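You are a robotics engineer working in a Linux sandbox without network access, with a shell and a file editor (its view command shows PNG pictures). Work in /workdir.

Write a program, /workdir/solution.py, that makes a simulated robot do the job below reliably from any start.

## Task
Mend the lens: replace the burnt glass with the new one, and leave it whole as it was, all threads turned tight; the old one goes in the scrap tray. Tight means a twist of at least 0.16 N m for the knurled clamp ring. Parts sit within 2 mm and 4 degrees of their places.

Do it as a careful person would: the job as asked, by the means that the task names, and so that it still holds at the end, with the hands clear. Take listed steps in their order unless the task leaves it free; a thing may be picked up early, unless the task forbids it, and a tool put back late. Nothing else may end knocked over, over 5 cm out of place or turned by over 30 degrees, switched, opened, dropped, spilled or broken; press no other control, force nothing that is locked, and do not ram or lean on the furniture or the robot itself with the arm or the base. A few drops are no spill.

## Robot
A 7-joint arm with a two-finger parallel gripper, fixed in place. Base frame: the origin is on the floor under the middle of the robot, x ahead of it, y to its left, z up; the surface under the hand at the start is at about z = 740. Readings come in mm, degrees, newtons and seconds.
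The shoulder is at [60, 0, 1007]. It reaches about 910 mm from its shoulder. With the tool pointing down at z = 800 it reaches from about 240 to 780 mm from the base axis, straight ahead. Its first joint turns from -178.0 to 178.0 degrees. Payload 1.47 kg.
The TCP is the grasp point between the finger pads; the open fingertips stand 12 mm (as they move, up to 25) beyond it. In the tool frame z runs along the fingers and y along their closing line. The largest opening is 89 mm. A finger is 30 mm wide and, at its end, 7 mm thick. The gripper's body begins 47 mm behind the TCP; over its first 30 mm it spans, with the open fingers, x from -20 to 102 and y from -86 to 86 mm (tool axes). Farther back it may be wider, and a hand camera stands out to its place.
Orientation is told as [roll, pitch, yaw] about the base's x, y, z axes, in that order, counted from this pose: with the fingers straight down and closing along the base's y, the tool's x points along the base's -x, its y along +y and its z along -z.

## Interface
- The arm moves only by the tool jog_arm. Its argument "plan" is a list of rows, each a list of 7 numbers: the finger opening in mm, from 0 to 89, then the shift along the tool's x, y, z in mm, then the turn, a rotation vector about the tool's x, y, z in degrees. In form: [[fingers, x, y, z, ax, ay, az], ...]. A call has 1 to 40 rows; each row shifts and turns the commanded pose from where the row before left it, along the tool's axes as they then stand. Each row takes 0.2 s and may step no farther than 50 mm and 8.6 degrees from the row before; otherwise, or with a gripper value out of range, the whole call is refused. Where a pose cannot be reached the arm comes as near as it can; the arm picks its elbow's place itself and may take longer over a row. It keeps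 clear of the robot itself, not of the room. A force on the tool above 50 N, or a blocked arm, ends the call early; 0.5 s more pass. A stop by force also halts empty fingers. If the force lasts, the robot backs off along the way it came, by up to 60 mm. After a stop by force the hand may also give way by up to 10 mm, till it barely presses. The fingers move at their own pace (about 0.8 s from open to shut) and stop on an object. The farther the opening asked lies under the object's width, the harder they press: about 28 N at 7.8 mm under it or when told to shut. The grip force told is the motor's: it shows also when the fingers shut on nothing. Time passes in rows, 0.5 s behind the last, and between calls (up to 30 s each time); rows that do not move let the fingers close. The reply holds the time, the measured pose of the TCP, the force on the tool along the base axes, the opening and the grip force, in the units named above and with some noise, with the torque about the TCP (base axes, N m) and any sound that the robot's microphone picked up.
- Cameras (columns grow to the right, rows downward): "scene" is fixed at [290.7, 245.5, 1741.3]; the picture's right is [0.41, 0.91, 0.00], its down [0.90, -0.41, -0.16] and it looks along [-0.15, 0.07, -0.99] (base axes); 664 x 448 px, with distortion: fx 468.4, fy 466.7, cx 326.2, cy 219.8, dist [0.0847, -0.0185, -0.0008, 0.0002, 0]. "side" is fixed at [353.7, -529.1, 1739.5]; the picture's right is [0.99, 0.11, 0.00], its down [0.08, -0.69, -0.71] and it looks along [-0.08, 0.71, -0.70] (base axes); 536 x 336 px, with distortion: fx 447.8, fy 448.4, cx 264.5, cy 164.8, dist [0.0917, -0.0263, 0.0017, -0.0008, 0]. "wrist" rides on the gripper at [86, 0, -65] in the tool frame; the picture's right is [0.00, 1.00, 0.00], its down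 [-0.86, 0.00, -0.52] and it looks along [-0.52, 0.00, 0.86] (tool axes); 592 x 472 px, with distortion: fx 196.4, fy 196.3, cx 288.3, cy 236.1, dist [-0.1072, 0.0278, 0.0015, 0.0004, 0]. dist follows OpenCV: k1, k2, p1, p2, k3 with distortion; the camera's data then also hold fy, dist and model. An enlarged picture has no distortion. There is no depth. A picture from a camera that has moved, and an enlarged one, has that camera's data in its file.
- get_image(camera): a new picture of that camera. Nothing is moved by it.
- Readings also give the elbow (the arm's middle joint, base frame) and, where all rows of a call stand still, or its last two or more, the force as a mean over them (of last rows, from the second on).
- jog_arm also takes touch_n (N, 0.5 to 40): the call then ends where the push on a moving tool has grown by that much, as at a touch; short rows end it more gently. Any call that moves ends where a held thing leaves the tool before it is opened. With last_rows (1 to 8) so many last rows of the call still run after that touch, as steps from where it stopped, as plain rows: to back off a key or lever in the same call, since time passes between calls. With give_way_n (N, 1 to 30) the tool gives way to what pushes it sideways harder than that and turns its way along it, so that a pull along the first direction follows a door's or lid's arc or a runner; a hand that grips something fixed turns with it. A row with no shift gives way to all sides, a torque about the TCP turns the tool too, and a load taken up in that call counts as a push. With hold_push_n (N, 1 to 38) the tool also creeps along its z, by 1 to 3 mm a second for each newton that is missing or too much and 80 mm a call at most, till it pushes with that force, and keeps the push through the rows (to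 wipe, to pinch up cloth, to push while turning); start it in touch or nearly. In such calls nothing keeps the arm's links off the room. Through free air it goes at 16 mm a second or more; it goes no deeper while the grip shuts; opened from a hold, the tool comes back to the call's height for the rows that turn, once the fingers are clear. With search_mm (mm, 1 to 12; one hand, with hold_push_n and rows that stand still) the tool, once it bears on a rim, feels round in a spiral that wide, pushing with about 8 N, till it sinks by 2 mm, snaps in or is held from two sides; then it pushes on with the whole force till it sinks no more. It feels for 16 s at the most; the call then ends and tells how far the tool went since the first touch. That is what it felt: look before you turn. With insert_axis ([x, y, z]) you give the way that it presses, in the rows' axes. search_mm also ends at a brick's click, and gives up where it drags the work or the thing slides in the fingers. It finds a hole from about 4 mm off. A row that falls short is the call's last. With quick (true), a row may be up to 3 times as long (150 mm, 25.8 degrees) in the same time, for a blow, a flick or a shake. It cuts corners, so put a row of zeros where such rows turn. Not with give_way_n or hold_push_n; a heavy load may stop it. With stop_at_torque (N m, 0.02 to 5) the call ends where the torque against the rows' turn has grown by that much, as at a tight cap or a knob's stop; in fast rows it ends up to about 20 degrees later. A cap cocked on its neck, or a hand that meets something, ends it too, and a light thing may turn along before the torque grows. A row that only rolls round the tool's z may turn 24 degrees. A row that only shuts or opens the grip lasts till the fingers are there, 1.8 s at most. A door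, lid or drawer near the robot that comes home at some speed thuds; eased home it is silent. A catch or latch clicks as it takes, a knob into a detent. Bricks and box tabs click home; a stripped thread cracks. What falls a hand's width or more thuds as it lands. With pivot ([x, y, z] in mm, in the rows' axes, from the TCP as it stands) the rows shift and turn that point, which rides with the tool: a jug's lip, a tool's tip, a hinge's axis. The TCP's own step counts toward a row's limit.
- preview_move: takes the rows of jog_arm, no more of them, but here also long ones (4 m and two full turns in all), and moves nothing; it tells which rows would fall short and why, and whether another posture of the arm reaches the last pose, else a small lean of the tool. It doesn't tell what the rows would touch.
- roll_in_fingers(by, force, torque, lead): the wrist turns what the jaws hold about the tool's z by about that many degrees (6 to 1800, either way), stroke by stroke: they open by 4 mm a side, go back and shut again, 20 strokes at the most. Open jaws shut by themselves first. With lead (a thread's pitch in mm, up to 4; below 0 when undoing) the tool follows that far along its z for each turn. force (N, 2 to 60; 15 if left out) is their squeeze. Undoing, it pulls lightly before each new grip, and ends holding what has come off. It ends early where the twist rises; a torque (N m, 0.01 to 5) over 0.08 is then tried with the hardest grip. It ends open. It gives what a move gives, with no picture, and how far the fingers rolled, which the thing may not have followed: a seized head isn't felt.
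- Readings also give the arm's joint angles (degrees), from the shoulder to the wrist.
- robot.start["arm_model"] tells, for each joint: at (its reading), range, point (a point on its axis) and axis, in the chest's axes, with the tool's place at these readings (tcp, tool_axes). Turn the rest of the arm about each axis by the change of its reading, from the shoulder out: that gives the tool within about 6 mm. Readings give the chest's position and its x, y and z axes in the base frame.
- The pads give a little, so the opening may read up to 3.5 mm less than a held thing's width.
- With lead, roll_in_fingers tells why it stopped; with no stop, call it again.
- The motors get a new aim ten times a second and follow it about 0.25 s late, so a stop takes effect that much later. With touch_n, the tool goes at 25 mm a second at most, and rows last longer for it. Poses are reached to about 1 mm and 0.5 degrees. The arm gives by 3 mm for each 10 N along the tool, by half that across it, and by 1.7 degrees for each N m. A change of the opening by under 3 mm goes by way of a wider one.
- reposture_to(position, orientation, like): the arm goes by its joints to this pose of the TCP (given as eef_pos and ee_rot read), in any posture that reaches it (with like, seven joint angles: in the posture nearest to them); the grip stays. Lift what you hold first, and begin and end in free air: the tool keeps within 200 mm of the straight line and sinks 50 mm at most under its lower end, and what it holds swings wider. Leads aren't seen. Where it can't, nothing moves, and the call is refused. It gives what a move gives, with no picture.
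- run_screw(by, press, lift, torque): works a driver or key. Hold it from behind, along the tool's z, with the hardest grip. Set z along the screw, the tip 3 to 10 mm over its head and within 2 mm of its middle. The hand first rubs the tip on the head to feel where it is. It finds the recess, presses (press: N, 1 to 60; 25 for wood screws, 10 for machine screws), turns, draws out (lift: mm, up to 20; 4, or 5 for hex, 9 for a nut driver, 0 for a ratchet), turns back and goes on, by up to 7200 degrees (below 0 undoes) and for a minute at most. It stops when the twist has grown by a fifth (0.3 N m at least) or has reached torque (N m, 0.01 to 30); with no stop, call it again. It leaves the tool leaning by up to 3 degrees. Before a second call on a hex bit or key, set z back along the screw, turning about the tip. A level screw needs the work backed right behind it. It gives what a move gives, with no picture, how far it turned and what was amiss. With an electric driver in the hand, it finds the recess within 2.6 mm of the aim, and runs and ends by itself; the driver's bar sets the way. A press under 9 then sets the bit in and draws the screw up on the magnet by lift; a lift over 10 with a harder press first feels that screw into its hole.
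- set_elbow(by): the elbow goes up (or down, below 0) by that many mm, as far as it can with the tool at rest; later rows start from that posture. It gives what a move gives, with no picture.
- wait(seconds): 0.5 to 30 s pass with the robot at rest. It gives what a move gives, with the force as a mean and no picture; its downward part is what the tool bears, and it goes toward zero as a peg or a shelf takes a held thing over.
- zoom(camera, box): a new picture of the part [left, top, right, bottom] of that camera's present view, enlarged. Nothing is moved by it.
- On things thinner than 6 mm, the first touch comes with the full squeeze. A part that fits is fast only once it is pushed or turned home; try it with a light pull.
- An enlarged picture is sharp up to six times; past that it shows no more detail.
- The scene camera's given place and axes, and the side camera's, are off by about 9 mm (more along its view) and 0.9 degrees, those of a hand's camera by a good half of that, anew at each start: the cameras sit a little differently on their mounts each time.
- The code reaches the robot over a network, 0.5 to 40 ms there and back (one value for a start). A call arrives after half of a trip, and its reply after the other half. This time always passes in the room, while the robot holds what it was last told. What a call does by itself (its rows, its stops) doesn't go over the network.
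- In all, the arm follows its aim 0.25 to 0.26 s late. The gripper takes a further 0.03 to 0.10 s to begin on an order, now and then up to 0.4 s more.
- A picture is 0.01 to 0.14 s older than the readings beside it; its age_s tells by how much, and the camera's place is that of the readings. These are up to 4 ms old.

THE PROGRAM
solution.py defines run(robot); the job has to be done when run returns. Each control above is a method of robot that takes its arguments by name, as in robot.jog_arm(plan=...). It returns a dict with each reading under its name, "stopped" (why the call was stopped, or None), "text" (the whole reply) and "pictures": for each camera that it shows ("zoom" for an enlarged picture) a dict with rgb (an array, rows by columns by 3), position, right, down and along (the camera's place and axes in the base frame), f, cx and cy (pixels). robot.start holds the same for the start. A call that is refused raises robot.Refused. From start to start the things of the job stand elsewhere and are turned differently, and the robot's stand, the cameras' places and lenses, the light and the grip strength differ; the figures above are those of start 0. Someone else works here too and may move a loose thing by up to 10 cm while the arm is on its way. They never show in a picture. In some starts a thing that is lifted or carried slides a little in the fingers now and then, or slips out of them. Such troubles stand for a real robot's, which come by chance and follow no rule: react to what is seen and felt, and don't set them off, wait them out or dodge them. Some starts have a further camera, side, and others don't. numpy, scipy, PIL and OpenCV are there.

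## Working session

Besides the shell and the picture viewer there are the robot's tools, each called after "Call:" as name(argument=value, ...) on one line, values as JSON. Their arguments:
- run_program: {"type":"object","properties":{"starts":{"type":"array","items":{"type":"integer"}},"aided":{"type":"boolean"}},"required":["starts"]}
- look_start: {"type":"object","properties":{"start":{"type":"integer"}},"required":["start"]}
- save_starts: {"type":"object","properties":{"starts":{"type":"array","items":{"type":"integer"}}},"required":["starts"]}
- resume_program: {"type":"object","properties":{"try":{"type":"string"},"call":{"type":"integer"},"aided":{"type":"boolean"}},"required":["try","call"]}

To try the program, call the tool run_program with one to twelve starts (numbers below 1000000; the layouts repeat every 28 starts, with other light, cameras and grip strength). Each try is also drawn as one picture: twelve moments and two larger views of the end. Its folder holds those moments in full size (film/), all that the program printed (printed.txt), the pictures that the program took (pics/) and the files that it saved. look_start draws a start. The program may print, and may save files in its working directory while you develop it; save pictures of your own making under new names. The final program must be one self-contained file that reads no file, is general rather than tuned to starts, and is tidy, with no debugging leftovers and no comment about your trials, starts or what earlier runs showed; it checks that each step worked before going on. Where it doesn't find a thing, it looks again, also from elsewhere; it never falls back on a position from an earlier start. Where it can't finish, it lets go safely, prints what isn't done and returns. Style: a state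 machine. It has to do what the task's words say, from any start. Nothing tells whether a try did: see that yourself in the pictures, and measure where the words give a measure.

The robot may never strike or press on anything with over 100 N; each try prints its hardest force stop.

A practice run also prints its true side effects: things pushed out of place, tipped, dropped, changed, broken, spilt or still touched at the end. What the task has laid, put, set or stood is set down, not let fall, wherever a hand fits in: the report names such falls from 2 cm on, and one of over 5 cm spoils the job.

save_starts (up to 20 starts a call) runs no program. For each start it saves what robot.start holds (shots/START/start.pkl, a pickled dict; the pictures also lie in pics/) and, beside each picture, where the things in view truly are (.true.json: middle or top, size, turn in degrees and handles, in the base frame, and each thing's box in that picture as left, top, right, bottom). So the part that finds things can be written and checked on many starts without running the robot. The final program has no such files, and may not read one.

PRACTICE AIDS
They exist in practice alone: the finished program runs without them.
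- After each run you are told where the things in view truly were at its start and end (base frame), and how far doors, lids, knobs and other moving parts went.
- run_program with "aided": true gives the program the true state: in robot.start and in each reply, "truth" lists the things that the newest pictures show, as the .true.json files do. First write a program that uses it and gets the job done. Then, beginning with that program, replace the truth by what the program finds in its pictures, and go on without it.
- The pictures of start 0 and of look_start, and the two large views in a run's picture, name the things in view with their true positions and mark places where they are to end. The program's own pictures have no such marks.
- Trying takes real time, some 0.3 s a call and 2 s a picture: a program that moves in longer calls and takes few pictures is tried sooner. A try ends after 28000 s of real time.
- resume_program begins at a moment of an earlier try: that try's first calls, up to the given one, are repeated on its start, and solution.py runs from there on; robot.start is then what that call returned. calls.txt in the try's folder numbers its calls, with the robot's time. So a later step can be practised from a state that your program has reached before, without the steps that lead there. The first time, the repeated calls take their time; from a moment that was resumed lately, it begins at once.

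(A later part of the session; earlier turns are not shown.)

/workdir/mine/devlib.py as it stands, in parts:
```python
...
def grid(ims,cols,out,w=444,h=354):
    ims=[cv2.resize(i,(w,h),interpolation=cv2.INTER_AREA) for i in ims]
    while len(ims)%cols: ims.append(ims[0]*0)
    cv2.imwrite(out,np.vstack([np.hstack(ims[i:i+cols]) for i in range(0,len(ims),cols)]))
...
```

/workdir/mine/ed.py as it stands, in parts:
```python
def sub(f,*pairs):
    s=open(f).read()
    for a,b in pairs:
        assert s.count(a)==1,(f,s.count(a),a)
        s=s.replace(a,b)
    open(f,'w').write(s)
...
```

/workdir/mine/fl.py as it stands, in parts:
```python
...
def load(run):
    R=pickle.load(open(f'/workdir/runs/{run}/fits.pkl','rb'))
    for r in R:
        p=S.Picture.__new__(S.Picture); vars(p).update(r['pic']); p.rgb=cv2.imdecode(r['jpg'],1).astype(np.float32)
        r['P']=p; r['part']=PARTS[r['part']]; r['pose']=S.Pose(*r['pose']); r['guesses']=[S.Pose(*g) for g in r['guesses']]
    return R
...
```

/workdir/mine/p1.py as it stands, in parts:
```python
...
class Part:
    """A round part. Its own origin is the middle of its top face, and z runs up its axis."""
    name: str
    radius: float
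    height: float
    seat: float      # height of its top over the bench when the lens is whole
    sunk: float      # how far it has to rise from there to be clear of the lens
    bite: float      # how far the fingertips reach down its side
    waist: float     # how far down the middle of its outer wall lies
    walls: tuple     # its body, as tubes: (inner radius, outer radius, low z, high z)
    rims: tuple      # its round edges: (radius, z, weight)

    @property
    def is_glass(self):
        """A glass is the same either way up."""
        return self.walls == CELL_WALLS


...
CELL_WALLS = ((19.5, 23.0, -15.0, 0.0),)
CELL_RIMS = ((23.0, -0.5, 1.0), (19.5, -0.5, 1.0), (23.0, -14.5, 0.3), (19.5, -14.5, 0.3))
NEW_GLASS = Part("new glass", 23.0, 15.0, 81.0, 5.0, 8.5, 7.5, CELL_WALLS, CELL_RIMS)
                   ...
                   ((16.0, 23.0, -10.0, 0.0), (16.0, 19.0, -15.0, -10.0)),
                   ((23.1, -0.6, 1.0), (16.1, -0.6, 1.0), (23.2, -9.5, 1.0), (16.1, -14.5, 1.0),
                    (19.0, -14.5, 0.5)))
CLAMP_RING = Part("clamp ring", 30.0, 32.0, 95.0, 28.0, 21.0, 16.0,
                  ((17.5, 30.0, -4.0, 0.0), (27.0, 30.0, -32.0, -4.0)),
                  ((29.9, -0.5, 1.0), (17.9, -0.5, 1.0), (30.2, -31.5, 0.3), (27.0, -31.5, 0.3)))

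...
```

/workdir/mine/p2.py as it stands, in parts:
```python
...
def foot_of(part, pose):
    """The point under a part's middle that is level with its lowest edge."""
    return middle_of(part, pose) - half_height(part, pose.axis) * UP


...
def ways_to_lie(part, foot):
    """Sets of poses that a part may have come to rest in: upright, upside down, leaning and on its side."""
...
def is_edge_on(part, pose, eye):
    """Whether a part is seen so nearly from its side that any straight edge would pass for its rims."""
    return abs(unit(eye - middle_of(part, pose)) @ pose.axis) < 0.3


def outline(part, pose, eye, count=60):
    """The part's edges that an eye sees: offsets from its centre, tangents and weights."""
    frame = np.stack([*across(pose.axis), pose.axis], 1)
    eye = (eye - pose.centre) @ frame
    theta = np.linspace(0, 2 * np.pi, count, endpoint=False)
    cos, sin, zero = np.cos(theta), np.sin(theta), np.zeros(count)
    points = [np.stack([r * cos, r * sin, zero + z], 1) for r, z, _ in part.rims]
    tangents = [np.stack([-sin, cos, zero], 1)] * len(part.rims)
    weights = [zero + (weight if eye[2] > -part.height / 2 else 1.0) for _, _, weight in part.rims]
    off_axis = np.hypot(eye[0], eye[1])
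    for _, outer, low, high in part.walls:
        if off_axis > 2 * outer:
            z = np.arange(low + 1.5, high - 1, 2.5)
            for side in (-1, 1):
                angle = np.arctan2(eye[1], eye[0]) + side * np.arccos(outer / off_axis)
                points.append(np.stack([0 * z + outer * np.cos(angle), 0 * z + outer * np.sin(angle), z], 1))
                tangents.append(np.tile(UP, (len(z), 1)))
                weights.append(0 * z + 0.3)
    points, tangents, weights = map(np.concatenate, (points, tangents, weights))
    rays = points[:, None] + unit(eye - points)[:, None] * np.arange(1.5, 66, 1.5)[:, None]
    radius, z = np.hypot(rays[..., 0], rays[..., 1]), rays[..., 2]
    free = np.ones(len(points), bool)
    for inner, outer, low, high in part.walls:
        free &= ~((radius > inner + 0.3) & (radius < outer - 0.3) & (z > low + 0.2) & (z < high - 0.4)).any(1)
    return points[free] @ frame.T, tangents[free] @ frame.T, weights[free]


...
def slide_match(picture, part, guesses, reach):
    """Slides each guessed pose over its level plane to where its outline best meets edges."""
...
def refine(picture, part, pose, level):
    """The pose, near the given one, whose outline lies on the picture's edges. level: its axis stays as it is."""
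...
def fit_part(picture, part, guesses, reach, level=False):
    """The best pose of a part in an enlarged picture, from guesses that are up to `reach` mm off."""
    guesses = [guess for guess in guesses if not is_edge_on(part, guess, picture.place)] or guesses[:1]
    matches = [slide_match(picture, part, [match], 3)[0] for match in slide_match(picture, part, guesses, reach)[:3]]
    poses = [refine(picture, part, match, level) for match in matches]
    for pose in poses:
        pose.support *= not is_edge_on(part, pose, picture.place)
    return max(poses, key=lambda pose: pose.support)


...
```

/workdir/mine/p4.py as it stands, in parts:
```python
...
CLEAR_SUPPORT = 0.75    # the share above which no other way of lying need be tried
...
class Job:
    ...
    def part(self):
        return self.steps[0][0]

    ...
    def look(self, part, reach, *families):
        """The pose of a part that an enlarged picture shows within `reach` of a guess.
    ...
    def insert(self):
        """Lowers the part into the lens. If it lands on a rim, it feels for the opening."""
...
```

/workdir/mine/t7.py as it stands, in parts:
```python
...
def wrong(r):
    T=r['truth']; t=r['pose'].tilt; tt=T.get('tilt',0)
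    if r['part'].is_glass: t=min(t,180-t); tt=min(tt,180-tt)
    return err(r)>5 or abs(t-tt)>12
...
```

```bash
cd /workdir/mine && cat p4.py
```

```text
# ---------------------------------------------------------------------------- the job

THREAD_PITCH = 1.6
THREAD_LENGTH = 5.0     # how far the clamp ring stands above its seat where its thread begins
TIGHT = 0.24            # the twist to reach: half as much again as is asked
HOVER = 30.0            # how far the fingertips wait above a grip
FINGER_ROOM = 14.0      # how much wider than a part the fingers open
LEAST_SUPPORT = 0.42    # the share of a part's outline that must lie on edges where the part is expected
SURE_SUPPORT = 0.58     # and where it is not
CLEAR_SUPPORT = 0.75    # the share above which no other way of lying need be tried
GRIP_ANGLES = (0, 10, -10, 20, -20, 30, -30, 60, -60, 90, -90, -120, 150, -150, 180)
MOST_VISITS = 16

# Places to look from: (direction from the lens, counted from the arm's heading; distance; height)
VIEWPOINTS = ((180, 100, 285), (90, 40, 190), (270, 40, 190), (135, 190, 200), (225, 190, 200),
              (100, 260, 200), (260, 260, 200), (180, 230, 230))


class Goal(Enum):
    ASIDE = "set aside"
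    TRAY = "laid in the scrap tray"
    LENS = "fitted to the lens"


STEPS = ((CLAMP_RING, Goal.ASIDE), (THRUST_RING, Goal.ASIDE), (OLD_GLASS, Goal.TRAY),
         (NEW_GLASS, Goal.LENS), (THRUST_RING, Goal.LENS), (CLAMP_RING, Goal.LENS))
BENEATH = {THRUST_RING: NEW_GLASS, CLAMP_RING: THRUST_RING}


class State(Enum):
    FIND_LENS = auto()
    CALIBRATE = auto()
    SURVEY = auto()
    APPROACH = auto()
    SEARCH = auto()
    GRASP = auto()
    UNSCREW = auto()
    CARRY = auto()
    SET_DOWN = auto()
    INSERT = auto()
    SCREW_ON = auto()
    CHECK = auto()
    INSPECT = auto()
    DONE = auto()


class Job:
    """The state machine. Each state is the method of the same name, and gives the next state."""

    def __init__(self, robot):
        self.robot = robot
        self.arm = Arm(robot)
        self.bench = None
        self.lens_guess = None
        self.steps = list(STEPS)
        self.target = None        # the pose that the part in hand is to rest at
        self.bad_yaws = []        # the hand's yaws at which a grip has failed in the present step

    @property
    def part(self):
        return self.steps[0][0]

    @property
    def goal(self):
        return self.steps[0][1]

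    def run(self):
        state, visits, fewest_steps = State.FIND_LENS, Counter(), len(self.steps)
        try:
            while state is not State.DONE:
                fewest_steps = min(fewest_steps, len(self.steps))
                visits[state, fewest_steps] += 1
                if visits[state, fewest_steps] > MOST_VISITS:
                    raise Halt(f"too many tries in state {state.name}")
                try:
                    state = getattr(self, state.name.lower())()
                except Dropped:
                    print(f"The {self.part.name} slipped out of the fingers.")
                    state = self.lost()
                except Blocked:
                    self.arm.move(self.arm.place + 20 * UP, stride=10, touch_n=10.0)
        except (Halt, Dropped, self.robot.Refused) as reason:
            self.give_up(reason)

    # ------------------------------------------------------------------------ moving and looking

    def room(self, place, axes, opening, skip=()):
        """How far the hand at a tool pose is from everything, less a margin that grows from the fingertips up."""
        points = np.concatenate(hand_blocks(round(opening)))
        margins = np.clip(0.15 * (tip_length(opening) - 14 - points[:, 2]), 0, 8)
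        gaps = self.bench.clearance(place + points @ axes.T, skip) - margins
        return min(gaps.min(), self.arm.spare_reach(place, axes))

    def headroom(self, place, axes):
        """By how much a tool pose must be raised for the hand and its load to travel through it."""
        arm, lift = self.arm, 0.0
        points = place + np.concatenate(hand_blocks(round(arm.reply["grip_width"]))) @ axes.T
        if arm.held is not None:
            points = np.concatenate([points, arm.load_points(place, axes)])
        while True:
            lifted = points + lift * UP
            lack = max(9 - self.bench.clearance(lifted).min(), self.bench.z + 42 - lifted[:, 2].min())
            if lack <= 0:
                return lift
            lift += max(lack, 3.0)

    def travel(self, place, axes):
        """Goes to a tool pose or, where that lies low, to above it; lifted on the way to clear everything."""
        arm = self.arm
        line = [(arm.place, arm.axes)] + arm.line((arm.place, arm.axes), (place, axes), stride=15)
        heights = np.array([pose[0][2] + self.headroom(*pose) for pose in line])
        heights = np.minimum(np.maximum.accumulate(heights), np.maximum.accumulate(heights[::-1])[::-1])
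        last = heights[-1]
        heights = maximum_filter1d(heights, 3)
        corners = [(np.append(pose[0][:2], z), pose[1]) for pose, z in zip(line + line[-1:], [*heights, last])]
        poses = []
        for start, end in zip(line[:1] + corners, corners):
            count = int(np.linalg.norm(end[0] - start[0]) / 20) + 1
            poses += [(start[0] + (end[0] - start[0]) * k / count, end[1]) for k in range(1, count + 1)]
        if arm.follow(poses, rest=1):
            raise Blocked()

    def look(self, part, reach, *families):
        """The pose of a part that an enlarged picture shows within `reach` of a guess.

        families: sets of guesses, the likeliest first. A later one has to fit clearly better.
        """
        expected, best = middle_of(part, families[0][0]), None
        picture = self.arm.zoom(expected, part.radius + reach + 12)
        unknown = self.bench is None or part not in self.bench.parts
        for guesses in families:
            pose = fit_part(picture, part, guesses, reach)
            strayed = np.linalg.norm(middle_of(part, pose) - expected)
            least = best.support + 0.08 if best else LEAST_SUPPORT if strayed < 4 else SURE_SUPPORT
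            if (pose.support > least and strayed < 2 * reach + 15
                    and (part is self.arm.held or looks_like(part, picture, pose, unknown))):
                best = pose
            if best and best.support > CLEAR_SUPPORT:
                break
        return best

    def note(self, part, pose):
        """Enters on the map where a part was seen, if it was. Tells whether it was."""
        arm, bench = self.arm, self.bench
        if pose is None:
            return False
        if part.is_glass and pose.axis @ (UP - 0.3 * heading(arm.bearing(pose.centre))) < 0:
            pose = Pose(pose.centre - part.height * pose.axis, -pose.axis)
        if self.in_lens(part, pose):
            pose = bench.seat(part)
        bench.parts[part] = bench.grounded(part, pose, arm.place + arm.axes @ CAMERA_PLACE)
        return True

    def look_again(self, part):
        """Looks for a part where the map has it, and notes how it lies now. Tells whether it is there."""
        expected = self.bench.parts[part]
        pose = self.look(part, 8, [expected])
        if pose is None or pose.support < CLEAR_SUPPORT:
            pose = self.look(part, 25, [expected], *ways_to_lie(part, foot_of(part, expected))) or pose
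        return self.note(part, pose)

    def viewpoints(self):
        """Takes the hand to one place after another from where the bench is in view."""
        arm, bench = self.arm, self.bench
        for direction, distance, height in VIEWPOINTS:
            direction += arm.bearing(bench.lens)
            place = bench.lens + distance * heading(direction) + height * UP
            yaw = min(arm.yaws(place, 5), key=lambda yaw: (angle_between(heading(yaw + 180), heading(direction)), -yaw))
            if self.room(place, hand_axes(yaw), WIDEST) > 5:
                self.travel(place, hand_axes(yaw))
                yield

    def spot(self, part, picture, hidden):
        """Tries the likely places of a wide picture for a loose part. Tells whether it is found."""
        others = [foot_of(other, pose) for other, pose in self.bench.parts.items() if other is not part]
        return any(self.note(part, self.look(part, 18, *ways_to_lie(part, foot)))
                   for foot in self.bench.spot_part(part, picture, hidden)
                   if all(np.linalg.norm(foot - other) > 20 for other in others))

    def in_lens(self, part, pose, rise=0.0):
        """Whether a pose is the part's place in the lens, or at most that far above it."""
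        miss = pose.centre - self.bench.seat(part).centre
        return np.linalg.norm(miss[:2]) < 1.3 and -1.8 < miss[2] < 1.8 + rise and pose.tilt < 3.5

    def in_tray(self, pose):
        tray = self.bench.tray
        return tray.outside(pose.centre) < -15 and pose.centre[2] < self.bench.z + TRAY_TOP and pose.tilt < 10

    def is_placed(self):
        """Whether the map has the part of the present step where that step is to leave it."""
        pose = self.bench.parts[self.part]
        if self.goal is Goal.ASIDE:
            return pose.tilt < 6 and foot_of(self.part, pose)[2] < self.bench.z + 2.5
        return self.in_lens(self.part, pose) if self.goal is Goal.LENS else self.in_tray(pose)

    def next_step(self):
        print(f"The {self.part.name} is {self.goal.value}.")
        self.bad_yaws.clear()
        self.steps.pop(0)
        return State.APPROACH if self.steps else State.INSPECT

    def set_aside_first(self):
        self.steps.insert(0, (self.part, Goal.ASIDE))
        return State.CARRY

    def lost(self):
        """A part is missing. Once it is found, what it may have struck in the lens is looked at again."""
        part = self.part
        self.bench.parts.pop(part, None)
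        if self.goal is Goal.LENS and part in BENEATH:
            self.steps[:0] = [(part, Goal.ASIDE), (BENEATH[part], Goal.LENS)]
        return State.SEARCH

    # ------------------------------------------------------------------------ getting ready

    def find_lens(self):
        """Aims the hand camera at what looks like the lens, and else scans all round."""
        arm = self.arm
        sightings = [sighting for data in self.robot.start["pictures"].values()
                     for sighting in spot_lens(Picture(data), NOMINAL_BENCH)]
        guesses = [point for _, point in sorted(sightings, key=lambda sighting: -sighting[0])
                   if 250 < np.linalg.norm((point - arm.shoulder)[:2]) < 760]
        top = NOMINAL_BENCH + CLAMP_RING.seat
        guesses += [np.append((arm.shoulder + 560 * heading(arm.bearing(arm.place) + angle))[:2], top)
                    for angle in (-40, -75, 0, 40)]
        for guess in guesses:
            bearing = arm.bearing(guess)
            arm.move(guess - 100 * heading(bearing) + 200 * UP, hand_axes(bearing - 30))
            for _, point in spot_lens(arm.wide()[0], NOMINAL_BENCH):
                pose = self.look(CLAMP_RING, 25, [Pose(point, UP)])
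                if pose is not None and pose.tilt < 10:
                    self.lens_guess = point
                    return State.CALIBRATE
        raise Halt("the lens was not found")

    def calibrate(self):
        """Views the clamp ring from all round and feels its top: that gives the lens's place and the camera's."""
        arm, top = self.arm, self.lens_guess
        bearing = arm.bearing(top)
        pictures, poses = [], []
        for yaw, height in ((-30, 100), (-30, 45), (-110, 45), (-190, 45), (-190, 95), (-270, 45)):
            arm.move(top + height * UP, hand_axes(bearing + yaw), stride=20, rest=1)
            picture = arm.zoom(top - 10 * UP, 52)
            pose = fit_part(picture, CLAMP_RING, [Pose(top + dz * UP, UP) for dz in (-12, 0, 12)], 20, level=True)
            if pose.support > LEAST_SUPPORT:
                pictures.append(picture)
                poses.append(pose)
        if len(poses) < 4:
            return State.FIND_LENS
        top = np.mean([pose.centre for pose in poses], axis=0)
        gap = 2 * THRUST_RING.radius
        arm.set_opening(gap)
        arm.settle(top + (tip_length(gap) + 14) * UP, arm.axes, within=1)
        if not arm.feel(-28 * UP):
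            raise Halt("the top of the lens was not felt")
        felt = arm.place[2] - tip_length(gap)
        arm.move(arm.place + 25 * UP)
        arm.set_opening(WIDEST)
        mount, pose = solve_mount(pictures, poses, felt)
        if pose.support < LEAST_SUPPORT:
            return State.FIND_LENS
        arm.mount = mount
        self.bench = Bench(pose.centre)
        return State.SURVEY

    def survey(self):
        """Maps the bench, and makes sure of the tray and the new glass before the lens is opened."""
        bench = self.bench
        for _ in self.viewpoints():
            picture, hidden = self.arm.wide()
            bench.update(picture, hidden)
            if (NEW_GLASS in bench.parts or self.spot(NEW_GLASS, picture, hidden)) and bench.tray is not None:
                return State.APPROACH
        raise Halt(f"the {'scrap tray' if bench.tray is None else NEW_GLASS.name} was not found")

    # ------------------------------------------------------------------------ picking up

    def plan_grip(self, part, pose, angles=GRIP_ANGLES):
        """The room that the best grip on a part leaves the hand, with its tool pose and opening.

        The hand comes as nearly from the part's top as it can, so a part that has fallen over is
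        set down a quarter turn nearer to upright each time.
        """
        arm, width = self.arm, 2 * part.radius
        seated = self.in_lens(part, pose, THREAD_LENGTH)
        yaws = arm.yaws(pose.centre)
        if part is CLAMP_RING and seated:
            yaws = sorted(yaws)[2:]
        yaws.sort(key=lambda yaw: sum(abs((yaw - bad + 90) % 180 - 90) < 25 for bad in self.bad_yaws))
        bite = part.bite - (1.7 if seated and part is THRUST_RING else 0)   # keeps the pads off the glass below
        options = sorted(product(enumerate(yaws), angles, (FINGER_ROOM, 6)),
                         key=lambda option: option[0][0] + 2 * abs(option[1]) - 2 * option[2])
        wanted = 0.5 if seated else 3.0 if pose.tilt < 45 else 1.0
        best = (-np.inf, None, None, None)
        for (_, yaw), angle, spare in options:
            place, axes = grip_pose(part, pose, yaw, angle, bite)
            if not arm.can_lean(place, axes, 65):
                continue
            above = place - (HOVER + part.bite) * axes[:, 2]
            sight = np.linspace(above + axes @ CAMERA_PLACE, middle_of(part, pose), 12)[:-3]
            room = min(self.room(place, axes, width, [part]), self.room(place, axes, width + spare, [part]),
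                       self.room(above, axes, width + spare), self.bench.clearance(sight, [part]).min())
            if room > best[0]:
                best = (room, place, axes, width + spare)
            if room >= wanted:
                break
        return best

    def approach(self):
        """Goes to just above the part and looks at it from there."""
        arm, part = self.arm, self.part
        expected = self.bench.parts[part]
        _, place, axes, opening = self.plan_grip(part, expected)
        arm.set_opening(opening)
        self.travel(place - (HOVER + part.bite) * axes[:, 2], axes)
        if not self.look_again(part):
            return self.lost()
        pose = self.bench.parts[part]
        if np.linalg.norm(pose.centre - expected.centre) > 6 or angle_between(pose.axis, expected.axis) > 6:
            return State.APPROACH
        return self.next_step() if self.is_placed() and self.steps[0] != STEPS[-1] else State.GRASP

    def search(self):
        """Looks for a part on the bench and on the lens: from here first, then from all round."""
        arm, bench, part = self.arm, self.bench, self.part
        arm.set_opening(WIDEST)
        arm.move(arm.place + max(0, bench.z + 170 - arm.place[2]) * UP, stride=15)
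        on_lens = ways_to_lie(part, foot_of(part, bench.seat(part)) + 2 * UP)
        for _ in chain([None], self.viewpoints()):
            picture, hidden = arm.wide()
            bench.update(picture, hidden)
            if self.spot(part, picture, hidden) or self.note(part, self.look(part, 18, *on_lens)):
                return State.APPROACH
        raise Halt(f"the {part.name} was not found")

    def grasp(self):
        """Takes the part and lifts it, if it comes freely."""
        arm, part = self.arm, self.part
        pose = self.bench.parts[part]
        room, place, axes, opening = self.plan_grip(part, pose)
        if room < 0:
            raise Halt(f"the fingers cannot get at the {part.name}")
        if angle_between(axes[:, 0], arm.axes[:, 0]) > 10:
            self.travel(place - (HOVER + part.bite) * axes[:, 2], axes)
        if not self.take(part, pose, place, axes, opening):
            self.bad_yaws.append(arm.yaw)
            return State.APPROACH
        if self.comes_away():
            return State.CARRY
        if part is CLAMP_RING:
            return State.UNSCREW
        raise Halt(f"the {part.name} is stuck")

    def take(self, part, pose, place, axes, opening):
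        """Lowers the fingers round a part and shuts them. Backs off if they do not hold it."""
        arm = self.arm
        arm.set_opening(opening)
        if not any(arm.move(place - back * axes[:, 2], axes, stride=4, touch_n=4.0) for back in (part.bite + 5, 0)):
            arm.settle(place, axes)
            if arm.close_on(part, pose):
                return True
            arm.set_opening(opening)
        arm.move(place - HOVER * axes[:, 2], stride=10)
        return False

    def comes_away(self):
        """Pulls lightly at the part in hand. If it stays fast, the hand goes back to rest."""
        arm, start = self.arm, self.arm.place
        if arm.feel(8 * UP, force=7.0):
            arm.move(start)
            return False
        self.bench.parts.pop(arm.held, None)
        return True

    # ------------------------------------------------------------------------ the thread

    def twist(self, angle, step, **options):
        """Turns the clamp ring along its thread; clockwise, to tighten it, for an angle above zero."""
        arm, pivot = self.arm, self.arm.held_pose().centre
        angles = np.linspace(0, angle, int(np.ceil(abs(angle) / step)) + 1)[1:]
        return arm.follow([(pivot + turn(-a * UP) @ (arm.place - pivot) - THREAD_PITCH * a / 360 * UP,
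                            turn(-a * UP) @ arm.axes) for a in angles], **options)

    def swing_left(self, tighten):
        """How far the wrist can still turn."""
        yaw = self.arm.yaw - self.arm.bearing(self.arm.place)
        return yaw - YAW_RANGE[0] if tighten else YAW_RANGE[1] - yaw

    def regrip(self, tighten):
        """Lets go of the clamp ring and takes it again with the wrist turned back."""
        arm, width = self.arm, 2 * CLAMP_RING.radius
        pose = Pose(np.append(self.bench.lens[:2], arm.held_pose().centre[2]), UP)
        self.bench.parts[CLAMP_RING] = pose
        arm.set_opening(width + FINGER_ROOM)
        place = pose.centre + (tip_length(width) - CLAMP_RING.bite) * UP
        axes = hand_axes(arm.bearing(place) + (YAW_RANGE[1] - 25 if tighten else YAW_RANGE[0] + 25))
        arm.settle(place, axes)
        if not arm.close_on(CLAMP_RING, pose):
            raise Dropped()

    def unscrew(self):
        """Turns the clamp ring back, stroke by stroke, until it comes off."""
        for _ in range(9):
            if self.swing_left(tighten=False) < 120:
                self.regrip(tighten=False)
            self.twist(-10, 2.0)
            if self.twist(25 - self.swing_left(tighten=False), 7.0):
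                raise Halt("the clamp ring does not turn")
            if self.comes_away():
                return State.CARRY
        raise Halt("the clamp ring does not come off")

    def twist_felt(self):
        """The steady twist on the ring in hand."""
        return np.mean([self.arm.read(self.robot.wait(seconds=0.5))["moment"][2] for _ in range(5)])

    def screw_on(self):
        """Turns the clamp ring down stroke by stroke, and then in small steps until it is tight."""
        arm = self.arm
        for _ in range(8):
            if self.swing_left(tighten=True) < 100:
                self.regrip(tighten=True)
            arm.move(arm.place - 1.0 * UP)
            if self.twist(min(self.swing_left(tighten=True) - 55, 200), 5.0, stop_at_torque=0.1):
                break
        else:
            return State.CARRY if self.comes_away() else State.SCREW_ON
        for _ in range(16):
            twist = self.twist_felt()
            if twist >= TIGHT:
                self.let_go(arm.held_pose())
                return State.CHECK
            self.twist(np.clip(80 * (TIGHT - twist), 2, 6), 2.0)
        return State.SCREW_ON

    # ------------------------------------------------------------------------ putting down

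    def releases(self):
        """The poses that the part in hand may rest at, each with a yaw of the hand. The best come first."""
        arm, bench, part = self.arm, self.bench, self.part
        if self.goal is Goal.LENS:
            target = Pose(bench.seat(part).centre + THREAD_LENGTH * (part is CLAMP_RING) * UP, UP)
            yaws = arm.yaws(target.centre)
            yield from ((target, yaw) for yaw in (sorted(yaws)[-2::-1] if part is CLAMP_RING else yaws))
        elif self.goal is Goal.TRAY:
            tray, sideways = bench.tray, heading(arm.bearing(bench.tray.middle) + 90)
            shifts = sorted(product((0, -14, 14, -28, 28), (0, -14, 14)), key=np.linalg.norm)
            for lean, (along, aside) in product((0, 8, 16), shifts):
                foot = tray.middle + along * heading(tray.angle) + aside * heading(tray.angle + 90)
                target = resting(part, np.append(foot[:2], bench.z + TRAY_FLOOR), turn(-lean * sideways) @ UP)
                yield from ((target, yaw) for yaw in arm.yaws(foot))
        else:
            for foot in bench.bare_spots(part)[:60]:
                for yaw in arm.yaws(foot):
                    axes = np.array([UP, -UP, heading(yaw), -heading(yaw)])
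                    yield resting(part, foot, axes[(axes @ hand_axes(yaw) @ arm.hold.axis).argmax()]), yaw

    def plan_release(self):
        """The best target that leaves the hand room to let go, with the hand's yaw there.

        A part that cannot be set down upright yet goes where the next quarter turn has room.
        """
        arm, part, width = self.arm, self.part, 2 * self.part.radius
        wanted, most_lean = (0.0, 15) if self.goal is Goal.LENS else (1.5, 42)
        for target, yaw in self.releases():
            place, axes = arm.pose_to_hold_at(target.centre, yaw, target.axis)
            if (arm.can_lean(place, axes, most_lean)
                    and all(self.room(place + lift * UP, axes, opening) >= wanted
                            for lift, opening in ((0, width + FINGER_ROOM), (0, width), (40, width)))
                    and (target.tilt < 45 or self.plan_grip(part, target, [60 - round(target.tilt)])[0] > 2)):
                return target, yaw
        return None, None

    def measure_hold(self):
        """Sees how the part sits in the fingers. Tells whether the picture showed it."""
        arm = self.arm
        expected = arm.held_pose()
        guesses = [Pose(expected.centre + depth * arm.axes[:, 2], turn(pitch * arm.axes[:, 1]) @ expected.axis)
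                   for depth in (0, 6, -4) for pitch in (0, 10, -10)]
        pose = self.look(arm.held, 10, guesses)
        if pose is None or abs((pose.centre - arm.place) @ arm.axes[:, 1]) > 3:
            return False
        arm.note_hold(pose)
        return True

    def carry(self):
        """Takes the part to above its target, and checks there how it is held."""
        arm, part = self.arm, self.part
        if self.goal is Goal.ASIDE:
            self.travel(arm.place, arm.axes)
            self.bench.update(*arm.wide())
        self.target, yaw = self.plan_release()
        if self.target is None:
            if self.goal is Goal.ASIDE:
                raise Halt(f"there is no room to set the {part.name} down")
            return self.set_aside_first()
        self.travel(*arm.pose_to_hold_at(self.target.centre + (part.sunk + 16) * UP, yaw, self.target.axis))
        if self.goal is Goal.TRAY:
            self.bench.update_tray(*arm.wide())
            target, _ = self.plan_release()
            if target is None or np.linalg.norm(target.centre - self.target.centre) > 10:
                return State.CARRY
            self.target = target
        if not self.measure_hold() and self.goal is Goal.LENS:
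            return self.set_aside_first()
        return State.INSERT if self.goal is Goal.LENS else State.SET_DOWN

    def excess(self):
        """How far the part in hand stands above its target."""
        return self.arm.held_pose().centre[2] - self.target.centre[2]

    def let_go(self, pose):
        """Opens the fingers round a part that rests at that pose, and draws the hand back."""
        arm, part = self.arm, self.arm.held
        arm.set_opening(2 * part.radius + FINGER_ROOM)
        self.bench.parts[part] = pose
        arm.move(arm.place - (HOVER + part.bite) * arm.axes[:, 2], stride=8, rest=1)

    def set_down(self):
        """Lowers the part until it rests on the bench or in the tray."""
        arm = self.arm
        place, axes = arm.pose_to_hold_at(self.target.centre + 5 * UP, arm.yaw, self.target.axis)
        arm.move(np.append(place[:2], arm.place[2]), axes, stride=10)
        if not arm.move(place, axes, stride=3, touch_n=3.0) and arm.feel(-12 * UP):
            self.let_go(arm.held_pose())
            return State.CHECK
        self.bench.blocked.append(self.target.centre)
        return State.CARRY

    def insert(self):
        """Lowers the part into the lens. If it lands on a rim, it feels for the opening."""
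        arm, part = self.arm, self.part
        entry = part.sunk - THREAD_LENGTH * (part is CLAMP_RING) + 2.5
        arm.settle(*arm.pose_to_hold_at(self.target.centre + entry * UP, arm.yaw))
        touched = arm.feel(-(entry + 3) * UP, force=4.0)
        if touched and 1.5 < self.excess() < 7:
            arm.jog([np.zeros(6)] * 3, hold_push_n=8.0, search_mm=2.5)
        if not touched or self.excess() > 1.5:
            return State.CARRY
        if part is CLAMP_RING:
            return State.SCREW_ON
        centred = np.append(self.target.centre[:2], arm.held_pose().centre[2] + 0.4)
        arm.settle(*arm.pose_to_hold_at(centred, arm.yaw), within=0.3, tries=10)
        self.let_go(arm.held_pose())
        return State.CHECK

    def check(self):
        """Looks whether the part has ended where it should; if not, it is taken up again."""
        if not self.look_again(self.part):
            return self.lost()
        return self.next_step() if self.is_placed() else State.APPROACH

    # ------------------------------------------------------------------------ ending

    def inspect(self):
        """Takes the hand clear, and sees that the burnt glass still lies in the tray."""
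        arm, bench = self.arm, self.bench
        arm.set_opening(WIDEST)
        scrap = bench.parts[OLD_GLASS]
        bearing = arm.bearing(scrap.centre)
        self.travel(scrap.centre - 70 * heading(bearing) + 150 * UP, hand_axes(bearing - 40))
        bench.update_tray(*arm.wide())
        if not self.look_again(OLD_GLASS) or not self.in_tray(bench.parts[OLD_GLASS]):
            self.steps.append((OLD_GLASS, Goal.TRAY))
            return self.lost()
        print("The lens is mended.")
        return State.DONE

    def give_up(self, reason):
        """Sets down what is held, takes the hand clear and tells what is left to do."""
        arm, left = self.arm, [step for step in self.steps if step in STEPS]
        with suppress(Halt, Blocked, Dropped, self.robot.Refused):
            if arm.held is not None and arm.held not in self.bench.parts:
                self.steps.insert(0, (arm.held, Goal.ASIDE))
                self.carry()
        with suppress(Dropped, self.robot.Refused):
            if arm.held is not None:
                arm.feel((self.bench.z - arm.held_pose().centre[2]) * UP, stride=2)
                self.let_go(arm.held_pose())
        with suppress(self.robot.Refused):
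            arm.move(arm.place + 60 * UP, stride=10)
        print(f"Stopped: {reason}.")
        for part, goal in left:
            print(f"Not done: the {part.name} is not {goal.value}.")


def run(robot):
    Job(robot).run()
```

```bash
cd /workdir/mine; cat ed.py; cat build.sh inj.sh; cat tail.py; cat t9.py; cat t7.py; ls; ls ../
```

```text
def sub(f,*pairs):
    s=open(f).read()
    for a,b in pairs:
        assert s.count(a)==1,(f,s.count(a),a)
        s=s.replace(a,b)
    open(f,'w').write(s)
def between(f,a,b,new):
    s=open(f).read(); i=s.index(a); j=s.index(b,i); open(f,'w').write(s[:i]+new+s[j:])
#!/bin/bash
cd /workdir/mine; cat p1.py p2.py p3.py p4.py > vis.py
if [ "$1" = final ]; then cp vis.py ../solution.py; else cat vis.py tail.py > ../solution.py; fi
python3 -c "import ast;ast.parse(open('/workdir/solution.py').read())"; python3 -m pyflakes vis.py 2>/dev/null; wc -l vis.py
#!/bin/bash
# dev build with injected drops: inj.sh 'dict(steps=[1],pitch=(60,64),height=(50,80))'
cd /workdir/mine; ./build.sh; echo "INJECT = $1" >> ../solution.py


# ======================================================================= DEV ONLY
import pickle as _pk, time as _time, traceback as _tb
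_LOG = open("log.txt", "w"); _REC = []; _TRUTH = {}
def _log(*a):
    print(*a, file=_LOG, flush=True)
_print = print
def print(*a, **k):
    _print(*a, **k)
    if not k: _log("PRINT", *a)
_NAMES = {"new glass": "new glass", "burnt glass": "burnt glass", "thrust ring": "green thrust ring", "clamp ring": "knurled clamp ring"}
class _Proxy:
    def __init__(s, robot):
        s.r = robot; s.start = robot.start; s.Refused = robot.Refused; s.n = 0; s.note(robot.start)
    def note(s, r):
        for t in r.get("truth") or []:
            old = _TRUTH.get(t["name"]); _TRUTH[t["name"]] = t
            if old and "centre" in t and (np.abs(np.array(old["centre"]) - t["centre"]).max() > 1.5 or abs(old.get("tilt", 0) - t.get("tilt", 0)) > 1):
                _log("      TRUTH", t["name"], old["centre"], "->", t["centre"], "tilt", t.get("tilt"), "yaw", t.get("yaw"))
    def __getattr__(s, name):
        f = getattr(s.r, name)
        def call(**k):
            r = f(**k); s.n += 1
            opts = {a: b for a, b in k.items() if a != "plan"}
            if "plan" in k:
                P = np.array(k["plan"]); opts["rows"] = len(P); opts["g"] = float(P[-1, 0]); opts["d"] = np.round(P[:, 1:].sum(0), 1).tolist()
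            if "eef_pos" in r and name != "get_image":
                ex = [l for l in r["text"].split("\n") if not l.startswith(("chest", "elbow", "t:", "eef_pos", "ee_rot", "contact_force", "moment", "grip_", "joint", "mean force"))]
                _log(f"  {s.n} {name[:4]} {opts} t{r['t']} p{r['eef_pos']} r{r['ee_rot']} F{r.get('mean force', r['contact_force'])} Mz{r['moment'][2]} w{r['grip_width']} g{r['grip_force']} j7 {r['joint angles'][6]}", " | ".join(e[:150] for e in ex))
            else:
                _log(f"  {s.n} {name} {opts}")
            s.note(r)
            return r
        return call
_fit = fit_part
def fit_part(picture, part, guesses, reach, level=False):
    t = _time.process_time(); pose = _fit(picture, part, guesses, reach, level)
    T = _TRUTH.get(_NAMES[part.name]); mid = pose.centre - pose.axis * part.height / 2
    ok = looks_like(part, picture, pose, True)
    _log(f"    FIT {part.name} top {np.round(pose.centre, 2)} tilt {pose.tilt:.1f} sup {pose.support:.2f} like {ok} dguess {np.round(pose.centre - guesses[0].centre, 1)} cpu {_time.process_time() - t:.1f}",
         f"err {np.round(mid - T['centre'], 1)} ttilt {T.get('tilt')}" if T else "")
    _REC.append(dict(n=_P[0].n, part=part.name, jpg=cv2.imencode(".png", picture.rgb.astype(np.uint8))[1], pic={k: v for k, v in vars(picture).items() if k != "rgb"},
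                     guesses=[(g.centre, g.axis) for g in guesses], reach=reach, pose=(pose.centre, pose.axis, pose.support), truth=T, tcp=(_J[0].arm.place, _J[0].arm.axes), held=_J[0].arm.held is not None, w=_J[0].arm.reply["grip_width"]))
    return pose
_P = []; _J = []; _WIDE = []
_wide = Arm.wide
def _w(self):
    picture, hidden = _wide(self)
    _WIDE.append(dict(n=_P[0].n, jpg=cv2.imencode(".png", picture.rgb.astype(np.uint8))[1], pic={k: v for k, v in vars(picture).items() if k != "rgb"}, hidden=cv2.imencode(".png", hidden)[1],
                      truth=dict(_TRUTH), lens=_J[0].bench and _J[0].bench.lens, tcp=(self.place, self.axes)))
    return picture, hidden
Arm.wide = _w
def _wrap(name):
    f = getattr(Job, name)
    def g(self):
        _log(f"STATE {name} {self.steps[0][0].name if self.steps else ''} {self.steps[0][1].name if self.steps else ''} cpu {_time.process_time():.0f}")
        out = f(self)
        if name == "calibrate" and self.bench: _log("    LENS", np.round(self.bench.lens, 2), "mount", np.round(self.arm.mount, 2))
        if name in ("survey", "carry", "search"): _log("    BENCH", *[(n, r and (np.round(r.middle[:2]).tolist(), float(r.angle))) for n, r in vars(self.bench).items() if n in ("plate", "pad", "tray", "card")])
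        if name == "carry" and self.arm.hold: _log("    HOLD", np.round(self.arm.hold.centre, 2), np.round(self.arm.hold.axis, 3), "target", self.target and np.round(self.target.centre, 1))
        return out
    setattr(Job, name, g)
for _s in State:
    if _s is not State.DONE: _wrap(_s.name.lower())
INJECT = None
def _inject(job):
    """dev: let the part fall from a tilted hand, once, to test the recovery"""
    arm = job.arm; rng = job.rng
    lo, hi = INJECT["pitch"]
    yaw = arm.bearing(arm.place) - 180 + rng.choice([-1, 1]) * rng.uniform(50, 80)
    spot = job.bench.bare_spots(job.part)[0] if rng.random() > INJECT.get("here", 0) else arm.held_pose().centre + np.append(rng.uniform(-35, 35, 2), 0)
    axes = hand_axes(yaw) @ turn([0, rng.uniform(lo, hi), 0])
    place = np.append(spot[:2], job.bench.z + rng.uniform(*INJECT["height"])) - axes @ arm.hold.centre
    job.travel(place, axes)
    _log("    INJECT", job.part.name, np.round(arm.held_pose().centre), round(arm.held_pose().tilt))
    arm.opening = 2 * job.part.radius + 16
    arm.jog([np.zeros(6)] * 6)
    arm.held = None; raise Dropped()
_carry = Job.carry
def _c(self):
    if INJECT:
        if not hasattr(self, "rng"):
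            self.rng = np.random.default_rng(int(abs(self.bench.lens[0] * 1000 + self.arm.mount[0] * 1e4))); self.todo = list(INJECT["steps"])
        k = STEPS.index(self.steps[0]) if self.steps[0] in STEPS else -1
        if k in self.todo and len(self.steps) == 6 - k:
            self.todo.remove(k); self.travel(self.arm.place, self.arm.axes); self.bench.update(*self.arm.wide()); _inject(self)
    return _carry(self)
Job.carry = _c
def run(robot):
    _P.append(_Proxy(robot)); _J.append(Job(_P[0]))
    try:
        _J[0].run()
    except Exception:
        _log(_tb.format_exc()); _print(_tb.format_exc())
    _pk.dump(_WIDE, open("wide.pkl", "wb")); _pk.dump(_REC, open("fits.pkl", "wb"))
import sys,glob,os; sys.path.insert(0,'.')
import fl, numpy as np, vis as S
from t7 import wrong
from multiprocessing import Pool
def job(run):
    out=[]
    for r in fl.load(run)[7:]:
        if not r['truth']: continue
        was=not wrong(r); old=r['pose'].support
        r['pose']=S.fit_part(r['P'],r['part'],r['guesses'],r['reach'])
        out.append((run[-2:],r['n'],r['part'].name,r['held'],r['truth'].get('tilt'),round(r['pose'].tilt),was,not wrong(r),round(float(old),2),round(float(r['pose'].support),2),bool(S.looks_like(r['part'],r['P'],r['pose'],True))))
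    return out
O=sum(Pool(2).map(job,[os.path.basename(d) for d in sorted(glob.glob('/workdir/runs/%s*'%sys.argv[1]))]),[])
print('false accepted:'); [print(' ',o) for o in O if not o[7] and o[9]>.55 and (o[10] or o[3])]
print('true weak:'); [print(' ',o) for o in O if (o[7] or o[6]) and (o[9]<.6 or not o[7] or not (o[10] or o[3]))]
print(len(O),sum(o[7] for o in O))
import sys; sys.path.insert(0,'.')
import fl, numpy as np, vis as S
def err(r):
    T=r['truth']; return np.linalg.norm(S.middle_of(r['part'],r['pose'])-T['centre']) if T else -1
def wrong(r):
    T=r['truth']; t=r['pose'].tilt; tt=T.get('tilt',0)
    if r['part'].is_glass: t=min(t,180-t); tt=min(tt,180-tt)
    return err(r)>5 or abs(t-tt)>12
if __name__=='__main__':
    R=sum([fl.load('017_start%d'%s)[8:] for s in (28,31,33)],[])
    good=[r for r in R if r['part'].name=='burnt glass' and not wrong(r) and r['truth']['tilt']>90]
    bad=sorted([r for r in R if wrong(r)],key=lambda r:-r['pose'].support)
    print([(r['n'],round(r['pose'].support,2),S.looks_like(r['part'],r['P'],r['pose'])) for r in bad[:20]])
    fl.show(good[:4]+bad[:12])
a.png
b.png
bak
build.sh
devlib.py
ed.py
ev.sh
fl.py
fs.py
inj.sh
lg.sh
lib0.py
m.py
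p1.py
p2.py
p3.py
p4.py
sm.py
t1.py
t2.py
t3.py
t4.py
t5.py
t6.py
t7.py
t8.py
t9.py
tail.py
v0.py
vis.py
mine
pics
runs
shots
solution.py
start0
```

```bash
cd /workdir/mine && cat > /tmp/e1.py <<'EOF'
import sys; sys.path.insert(0,'/workdir/mine')
from ed import *
sub('p1.py',
("    rims: tuple      # its round edges: (radius, z, weight)\n","    rims: tuple      # its round edges: (radius, z, weight as seen from above, and from below)\n"),
("CELL_RIMS = ((23.0, -0.5, 1.0), (19.5, -0.5, 1.0), (23.0, -14.5, 0.3), (19.5, -14.5, 0.3))",
 "CELL_RIMS = ((23.0, -0.5, 1, 0.3), (19.5, -0.5, 1, 0.3), (23.0, -14.5, 0.3, 1), (19.5, -14.5, 0.3, 1))"),
("""                   ((23.1, -0.6, 1.0), (16.1, -0.6, 1.0), (23.2, -9.5, 1.0), (16.1, -14.5, 1.0),
                    (19.0, -14.5, 0.5)))""","""                   ((23.1, -0.6, 1, 1), (16.1, -0.6, 1, 1), (23.2, -9.5, 1, 1), (16.1, -14.5, 1, 1),
                    (19.0, -14.5, 0.5, 1)))"""),
("""                  ((29.9, -0.5, 1.0), (17.9, -0.5, 1.0), (30.2, -31.5, 0.3), (27.0, -31.5, 0.3)))""",
"""                  ((29.9, -0.5, 1, 0.5), (17.9, -0.5, 1, 1), (30.2, -31.5, 0.3, 0), (29.7, -31.5, 0, 1),
                   (26.5, -31.5, 0.3, 1)))"""))
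sub('p2.py',
("""    points = [np.stack([r * cos, r * sin, zero + z], 1) for r, z, _ in part.rims]
    tangents = [np.stack([-sin, cos, zero], 1)] * len(part.rims)
    weights = [zero + (weight if eye[2] > -part.height / 2 else 1.0) for _, _, weight in part.rims]
""","""    points = [np.stack([r * cos, r * sin, zero + z], 1) for r, z, _, _ in part.rims]
    tangents = [np.stack([-sin, cos, zero], 1)] * len(part.rims)
    weights = [zero + (above if eye[2] > -part.height / 2 else below) for _, _, above, below in part.rims]
"""),
("    free = np.ones(len(points), bool)\n","    free = weights > 0\n"),
("""    guesses = [guess for guess in guesses if not is_edge_on(part, guess, picture.place)] or guesses[:1]
    matches = [slide_match(picture, part, [match], 3)[0] for match in slide_match(picture, part, guesses, reach)[:3]]
    poses = [refine(picture, part, match, level) for match in matches]
    for pose in poses:
        pose.support *= not is_edge_on(part, pose, picture.place)
    return""","""    def is_telling(pose):
        return reach <= 10 or not is_edge_on(part, pose, picture.place)

    guesses = list(filter(is_telling, guesses)) or guesses[:1]
    matches = [slide_match(picture, part, [match], 3)[0] for match in slide_match(picture, part, guesses, reach)[:3]]
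    poses = [refine(picture, part, match, level) for match in matches]
    for pose in poses:
        pose.support *= is_telling(pose)
    return"""))
sub('p4.py',
("""        if pose is None or pose.support < CLEAR_SUPPORT:
            pose = self.look(part, 25, [expected], *ways_to_lie(part, foot_of(part, expected))) or pose
""","""        if pose is None or pose.support < CLEAR_SUPPORT:
            other = self.look(part, 25, [expected], *ways_to_lie(part, foot_of(part, expected)))
            if other and (pose is None or other.support > pose.support + 0.08):
                pose = other
"""))
EOF
python3 /tmp/e1.py && ./build.sh && time python3 t9.py 017; cat fl.py; nproc
```

```text
1454 vis.py
false accepted:
  ('28', 87, 'clamp ring', False, 180, 0, False, False, 0.57, 0.57, True)
  ('28', 171, 'thrust ring', False, 180, 0, False, False, 0.65, 0.65, True)
  ('28', 238, 'burnt glass', False, 180, 60, False, False, 0.62, 0.62, True)
  ('28', 251, 'burnt glass', False, 180, 62, False, False, 0.4, 0.69, True)
  ('28', 281, 'burnt glass', False, 180, 41, False, False, 0.57, 0.57, True)
  ('28', 287, 'burnt glass', False, 180, 64, False, False, 0.34, 0.67, True)
  ('31', 88, 'clamp ring', False, 180, 7, False, False, 0.58, 0.58, True)
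  ('31', 149, 'thrust ring', False, 180, 0, False, False, 0.58, 0.58, True)
  ('33', 197, 'burnt glass', False, 180, 50, False, False, 0.8, 0.8, True)
  ('33', 203, 'burnt glass', False, 180, 91, False, False, 0.82, 0.82, True)
  ('33', 228, 'burnt glass', False, 180, 88, False, False, 0.75, 0.75, True)
true weak:
  ('28', 119, 'clamp ring', False, 180, 177, True, True, 0.7, 0.53, True)
  ('28', 120, 'clamp ring', False, 180, 178, True, True, 0.69, 0.51, True)
  ('28', 137, 'clamp ring', False, 90, 88, True, True, 0.56, 0.44, True)
  ('28', 140, 'clamp ring', False, 90, 91, True, True, 0.62, 0.32, True)
  ('28', 281, 'burnt glass', False, 180, 3, True, True, 0.56, 0.56, True)
  ('31', 111, 'clamp ring', False, 90, 87, True, True, 0.54, 0.48, True)
  ('31', 114, 'clamp ring', False, 90, 91, True, True, 0.72, 0.31, True)
  ('31', 170, 'thrust ring', False, 90, 89, True, True, 0.59, 0.59, True)
  ('31', 170, 'thrust ring', False, 90, 91, True, True, 0.53, 0.53, True)
  ('33', 80, 'clamp ring', False, 180, 178, True, True, 0.6, 0.59, True)
  ('33', 95, 'clamp ring', True, 179, 179, True, True, 0.76, 0.52, True)
  ('33', 134, 'clamp ring', True, 90, 91, True, False, 0.65, 0.28, False)
  ('33', 141, 'clamp ring', False, 90, 91, True, True, 0.69, 0.59, True)
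  ('33', 215, 'burnt glass', False, 180, 4, True, True, 0.37, 0.37, True)
555 104
import sys,pickle; sys.path.insert(0,'/workdir/mine')
import numpy as np, cv2, vis as S, devlib as D
PARTS={p.name:p for p in (S.NEW_GLASS,S.OLD_GLASS,S.THRUST_RING,S.CLAMP_RING)}
def load(run):
    R=pickle.load(open(f'/workdir/runs/{run}/fits.pkl','rb'))
    for r in R:
        p=S.Picture.__new__(S.Picture); vars(p).update(r['pic']); p.rgb=cv2.imdecode(r['jpg'],1).astype(np.float32)
        r['P']=p; r['part']=PARTS[r['part']]; r['pose']=S.Pose(*r['pose']); r['guesses']=[S.Pose(*g) for g in r['guesses']]
    return R
def show(R,out='/workdir/mine/a.png',cols=4,w=370,h=295):
    ims=[]
    for r in R:
        im=D.draw(S,r['P'],r['part'],r['pose']); cv2.putText(im,f"{r['n']} {r['part'].name} {r['pose'].support:.2f}",(5,25),0,0.8,(0,255,255),2); ims.append(im)
    D.grid(ims,cols,out,w,h)
if __name__=='__main__':
    R=load(sys.argv[1]); ns=[int(x) for x in sys.argv[2:]]
    show([r for r in R if not ns or r['n'] in ns][:20])
2
real	3m29.415s
user	4m50.107s
sys	0m20.277s
```

```bash
cd /workdir/mine && cat devlib.py; cat > /tmp/v1.py <<'EOF'
import sys; sys.path.insert(0,'/workdir/mine')
import fl, vis as S, numpy as np, cv2, devlib as D, pickle
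from t7 import wrong
sel=[]
for run,ns in (('017_start28',(119,137,140)),('017_start31',(114,)),('017_start33',(95,134))):
    R=fl.load(run)
    for n in ns:
        c=[r for r in R if r['n']==n and not wrong(r)]
        sel.append(max(c,key=lambda r:r['pose'].support))
pickle.dump(sel,open('/tmp/sel.pkl','wb'))
ims=[]
for r in sel:
    g=np.clip((r['P'].rgb/255)**0.5*255,0,255).astype(np.uint8)
    ims.append(g)
D.grid(ims,3,'/workdir/mine/a.png',592,472)
EOF
python3 /tmp/v1.py
```

```text
import numpy as np, cv2
def anchored(e):
    d=dict(e['pic']); C=np.array([d['right'],d['down'],d['along']]).T
    M=np.array([[0,1,0],[-0.856,0,-0.517],[-0.517,0,0.856]])
    d['position']=e['p']+C@(M@np.array([86.3,0,-65.4])); return d
def draw(S,pic,part,pose):
    im=np.clip(pic.rgb[...,::-1],0,255).astype(np.uint8).copy()
    o,t,w=S.outline(part,pose,pic.place)
    for u in pic.project(pose.centre+o): cv2.circle(im,(int(round(u[0]*16)),int(round(u[1]*16))),16,(255,0,255),-1,cv2.LINE_AA,4)
    return im
def grid(ims,cols,out,w=444,h=354):
    ims=[cv2.resize(i,(w,h),interpolation=cv2.INTER_AREA) for i in ims]
    while len(ims)%cols: ims.append(ims[0]*0)
    cv2.imwrite(out,np.vstack([np.hstack(ims[i:i+cols]) for i in range(0,len(ims),cols)]))
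def rim_stats(S,items,rims,reach=1.2):
    """items: (picture, pose). Radial edge offsets (mm) per rim and sector (0 = towards the eye)."""
    for r,z in rims:
        rows={}
        for pic,pose in items:
            img=S.contrast_image(pic,1,0.9)
            e=pic.place-pose.centre; e1=S.unit(e-(e@pose.axis)*pose.axis); e2=np.cross(pose.axis,e1)
            th=np.radians(np.arange(0,360,5.)); rad=np.cos(th)[:,None]*e1+np.sin(th)[:,None]*e2
            d=np.arange(-reach,reach+.01,0.05)
            c=S.sample(img,pic.project(pose.centre+z*pose.axis+rad[:,None]*(r+d)[:,None]))
            g=np.linalg.norm(c[:,4:]-c[:,:-4],axis=2); k=g.argmax(1)
            for t,kk,gg in zip(np.degrees(th),k,g.max(1)): rows.setdefault(int(min(t,360-t)//30.01),[]).append((d[kk+2],gg))
        print((r,z),' '.join(f'{np.median(np.array(v)[:,0]):+.2f}±{np.std(np.array(v)[:,0]):.2f}/{np.median(np.array(v)[:,1]):.0f}' for k,v in sorted(rows.items())))
```

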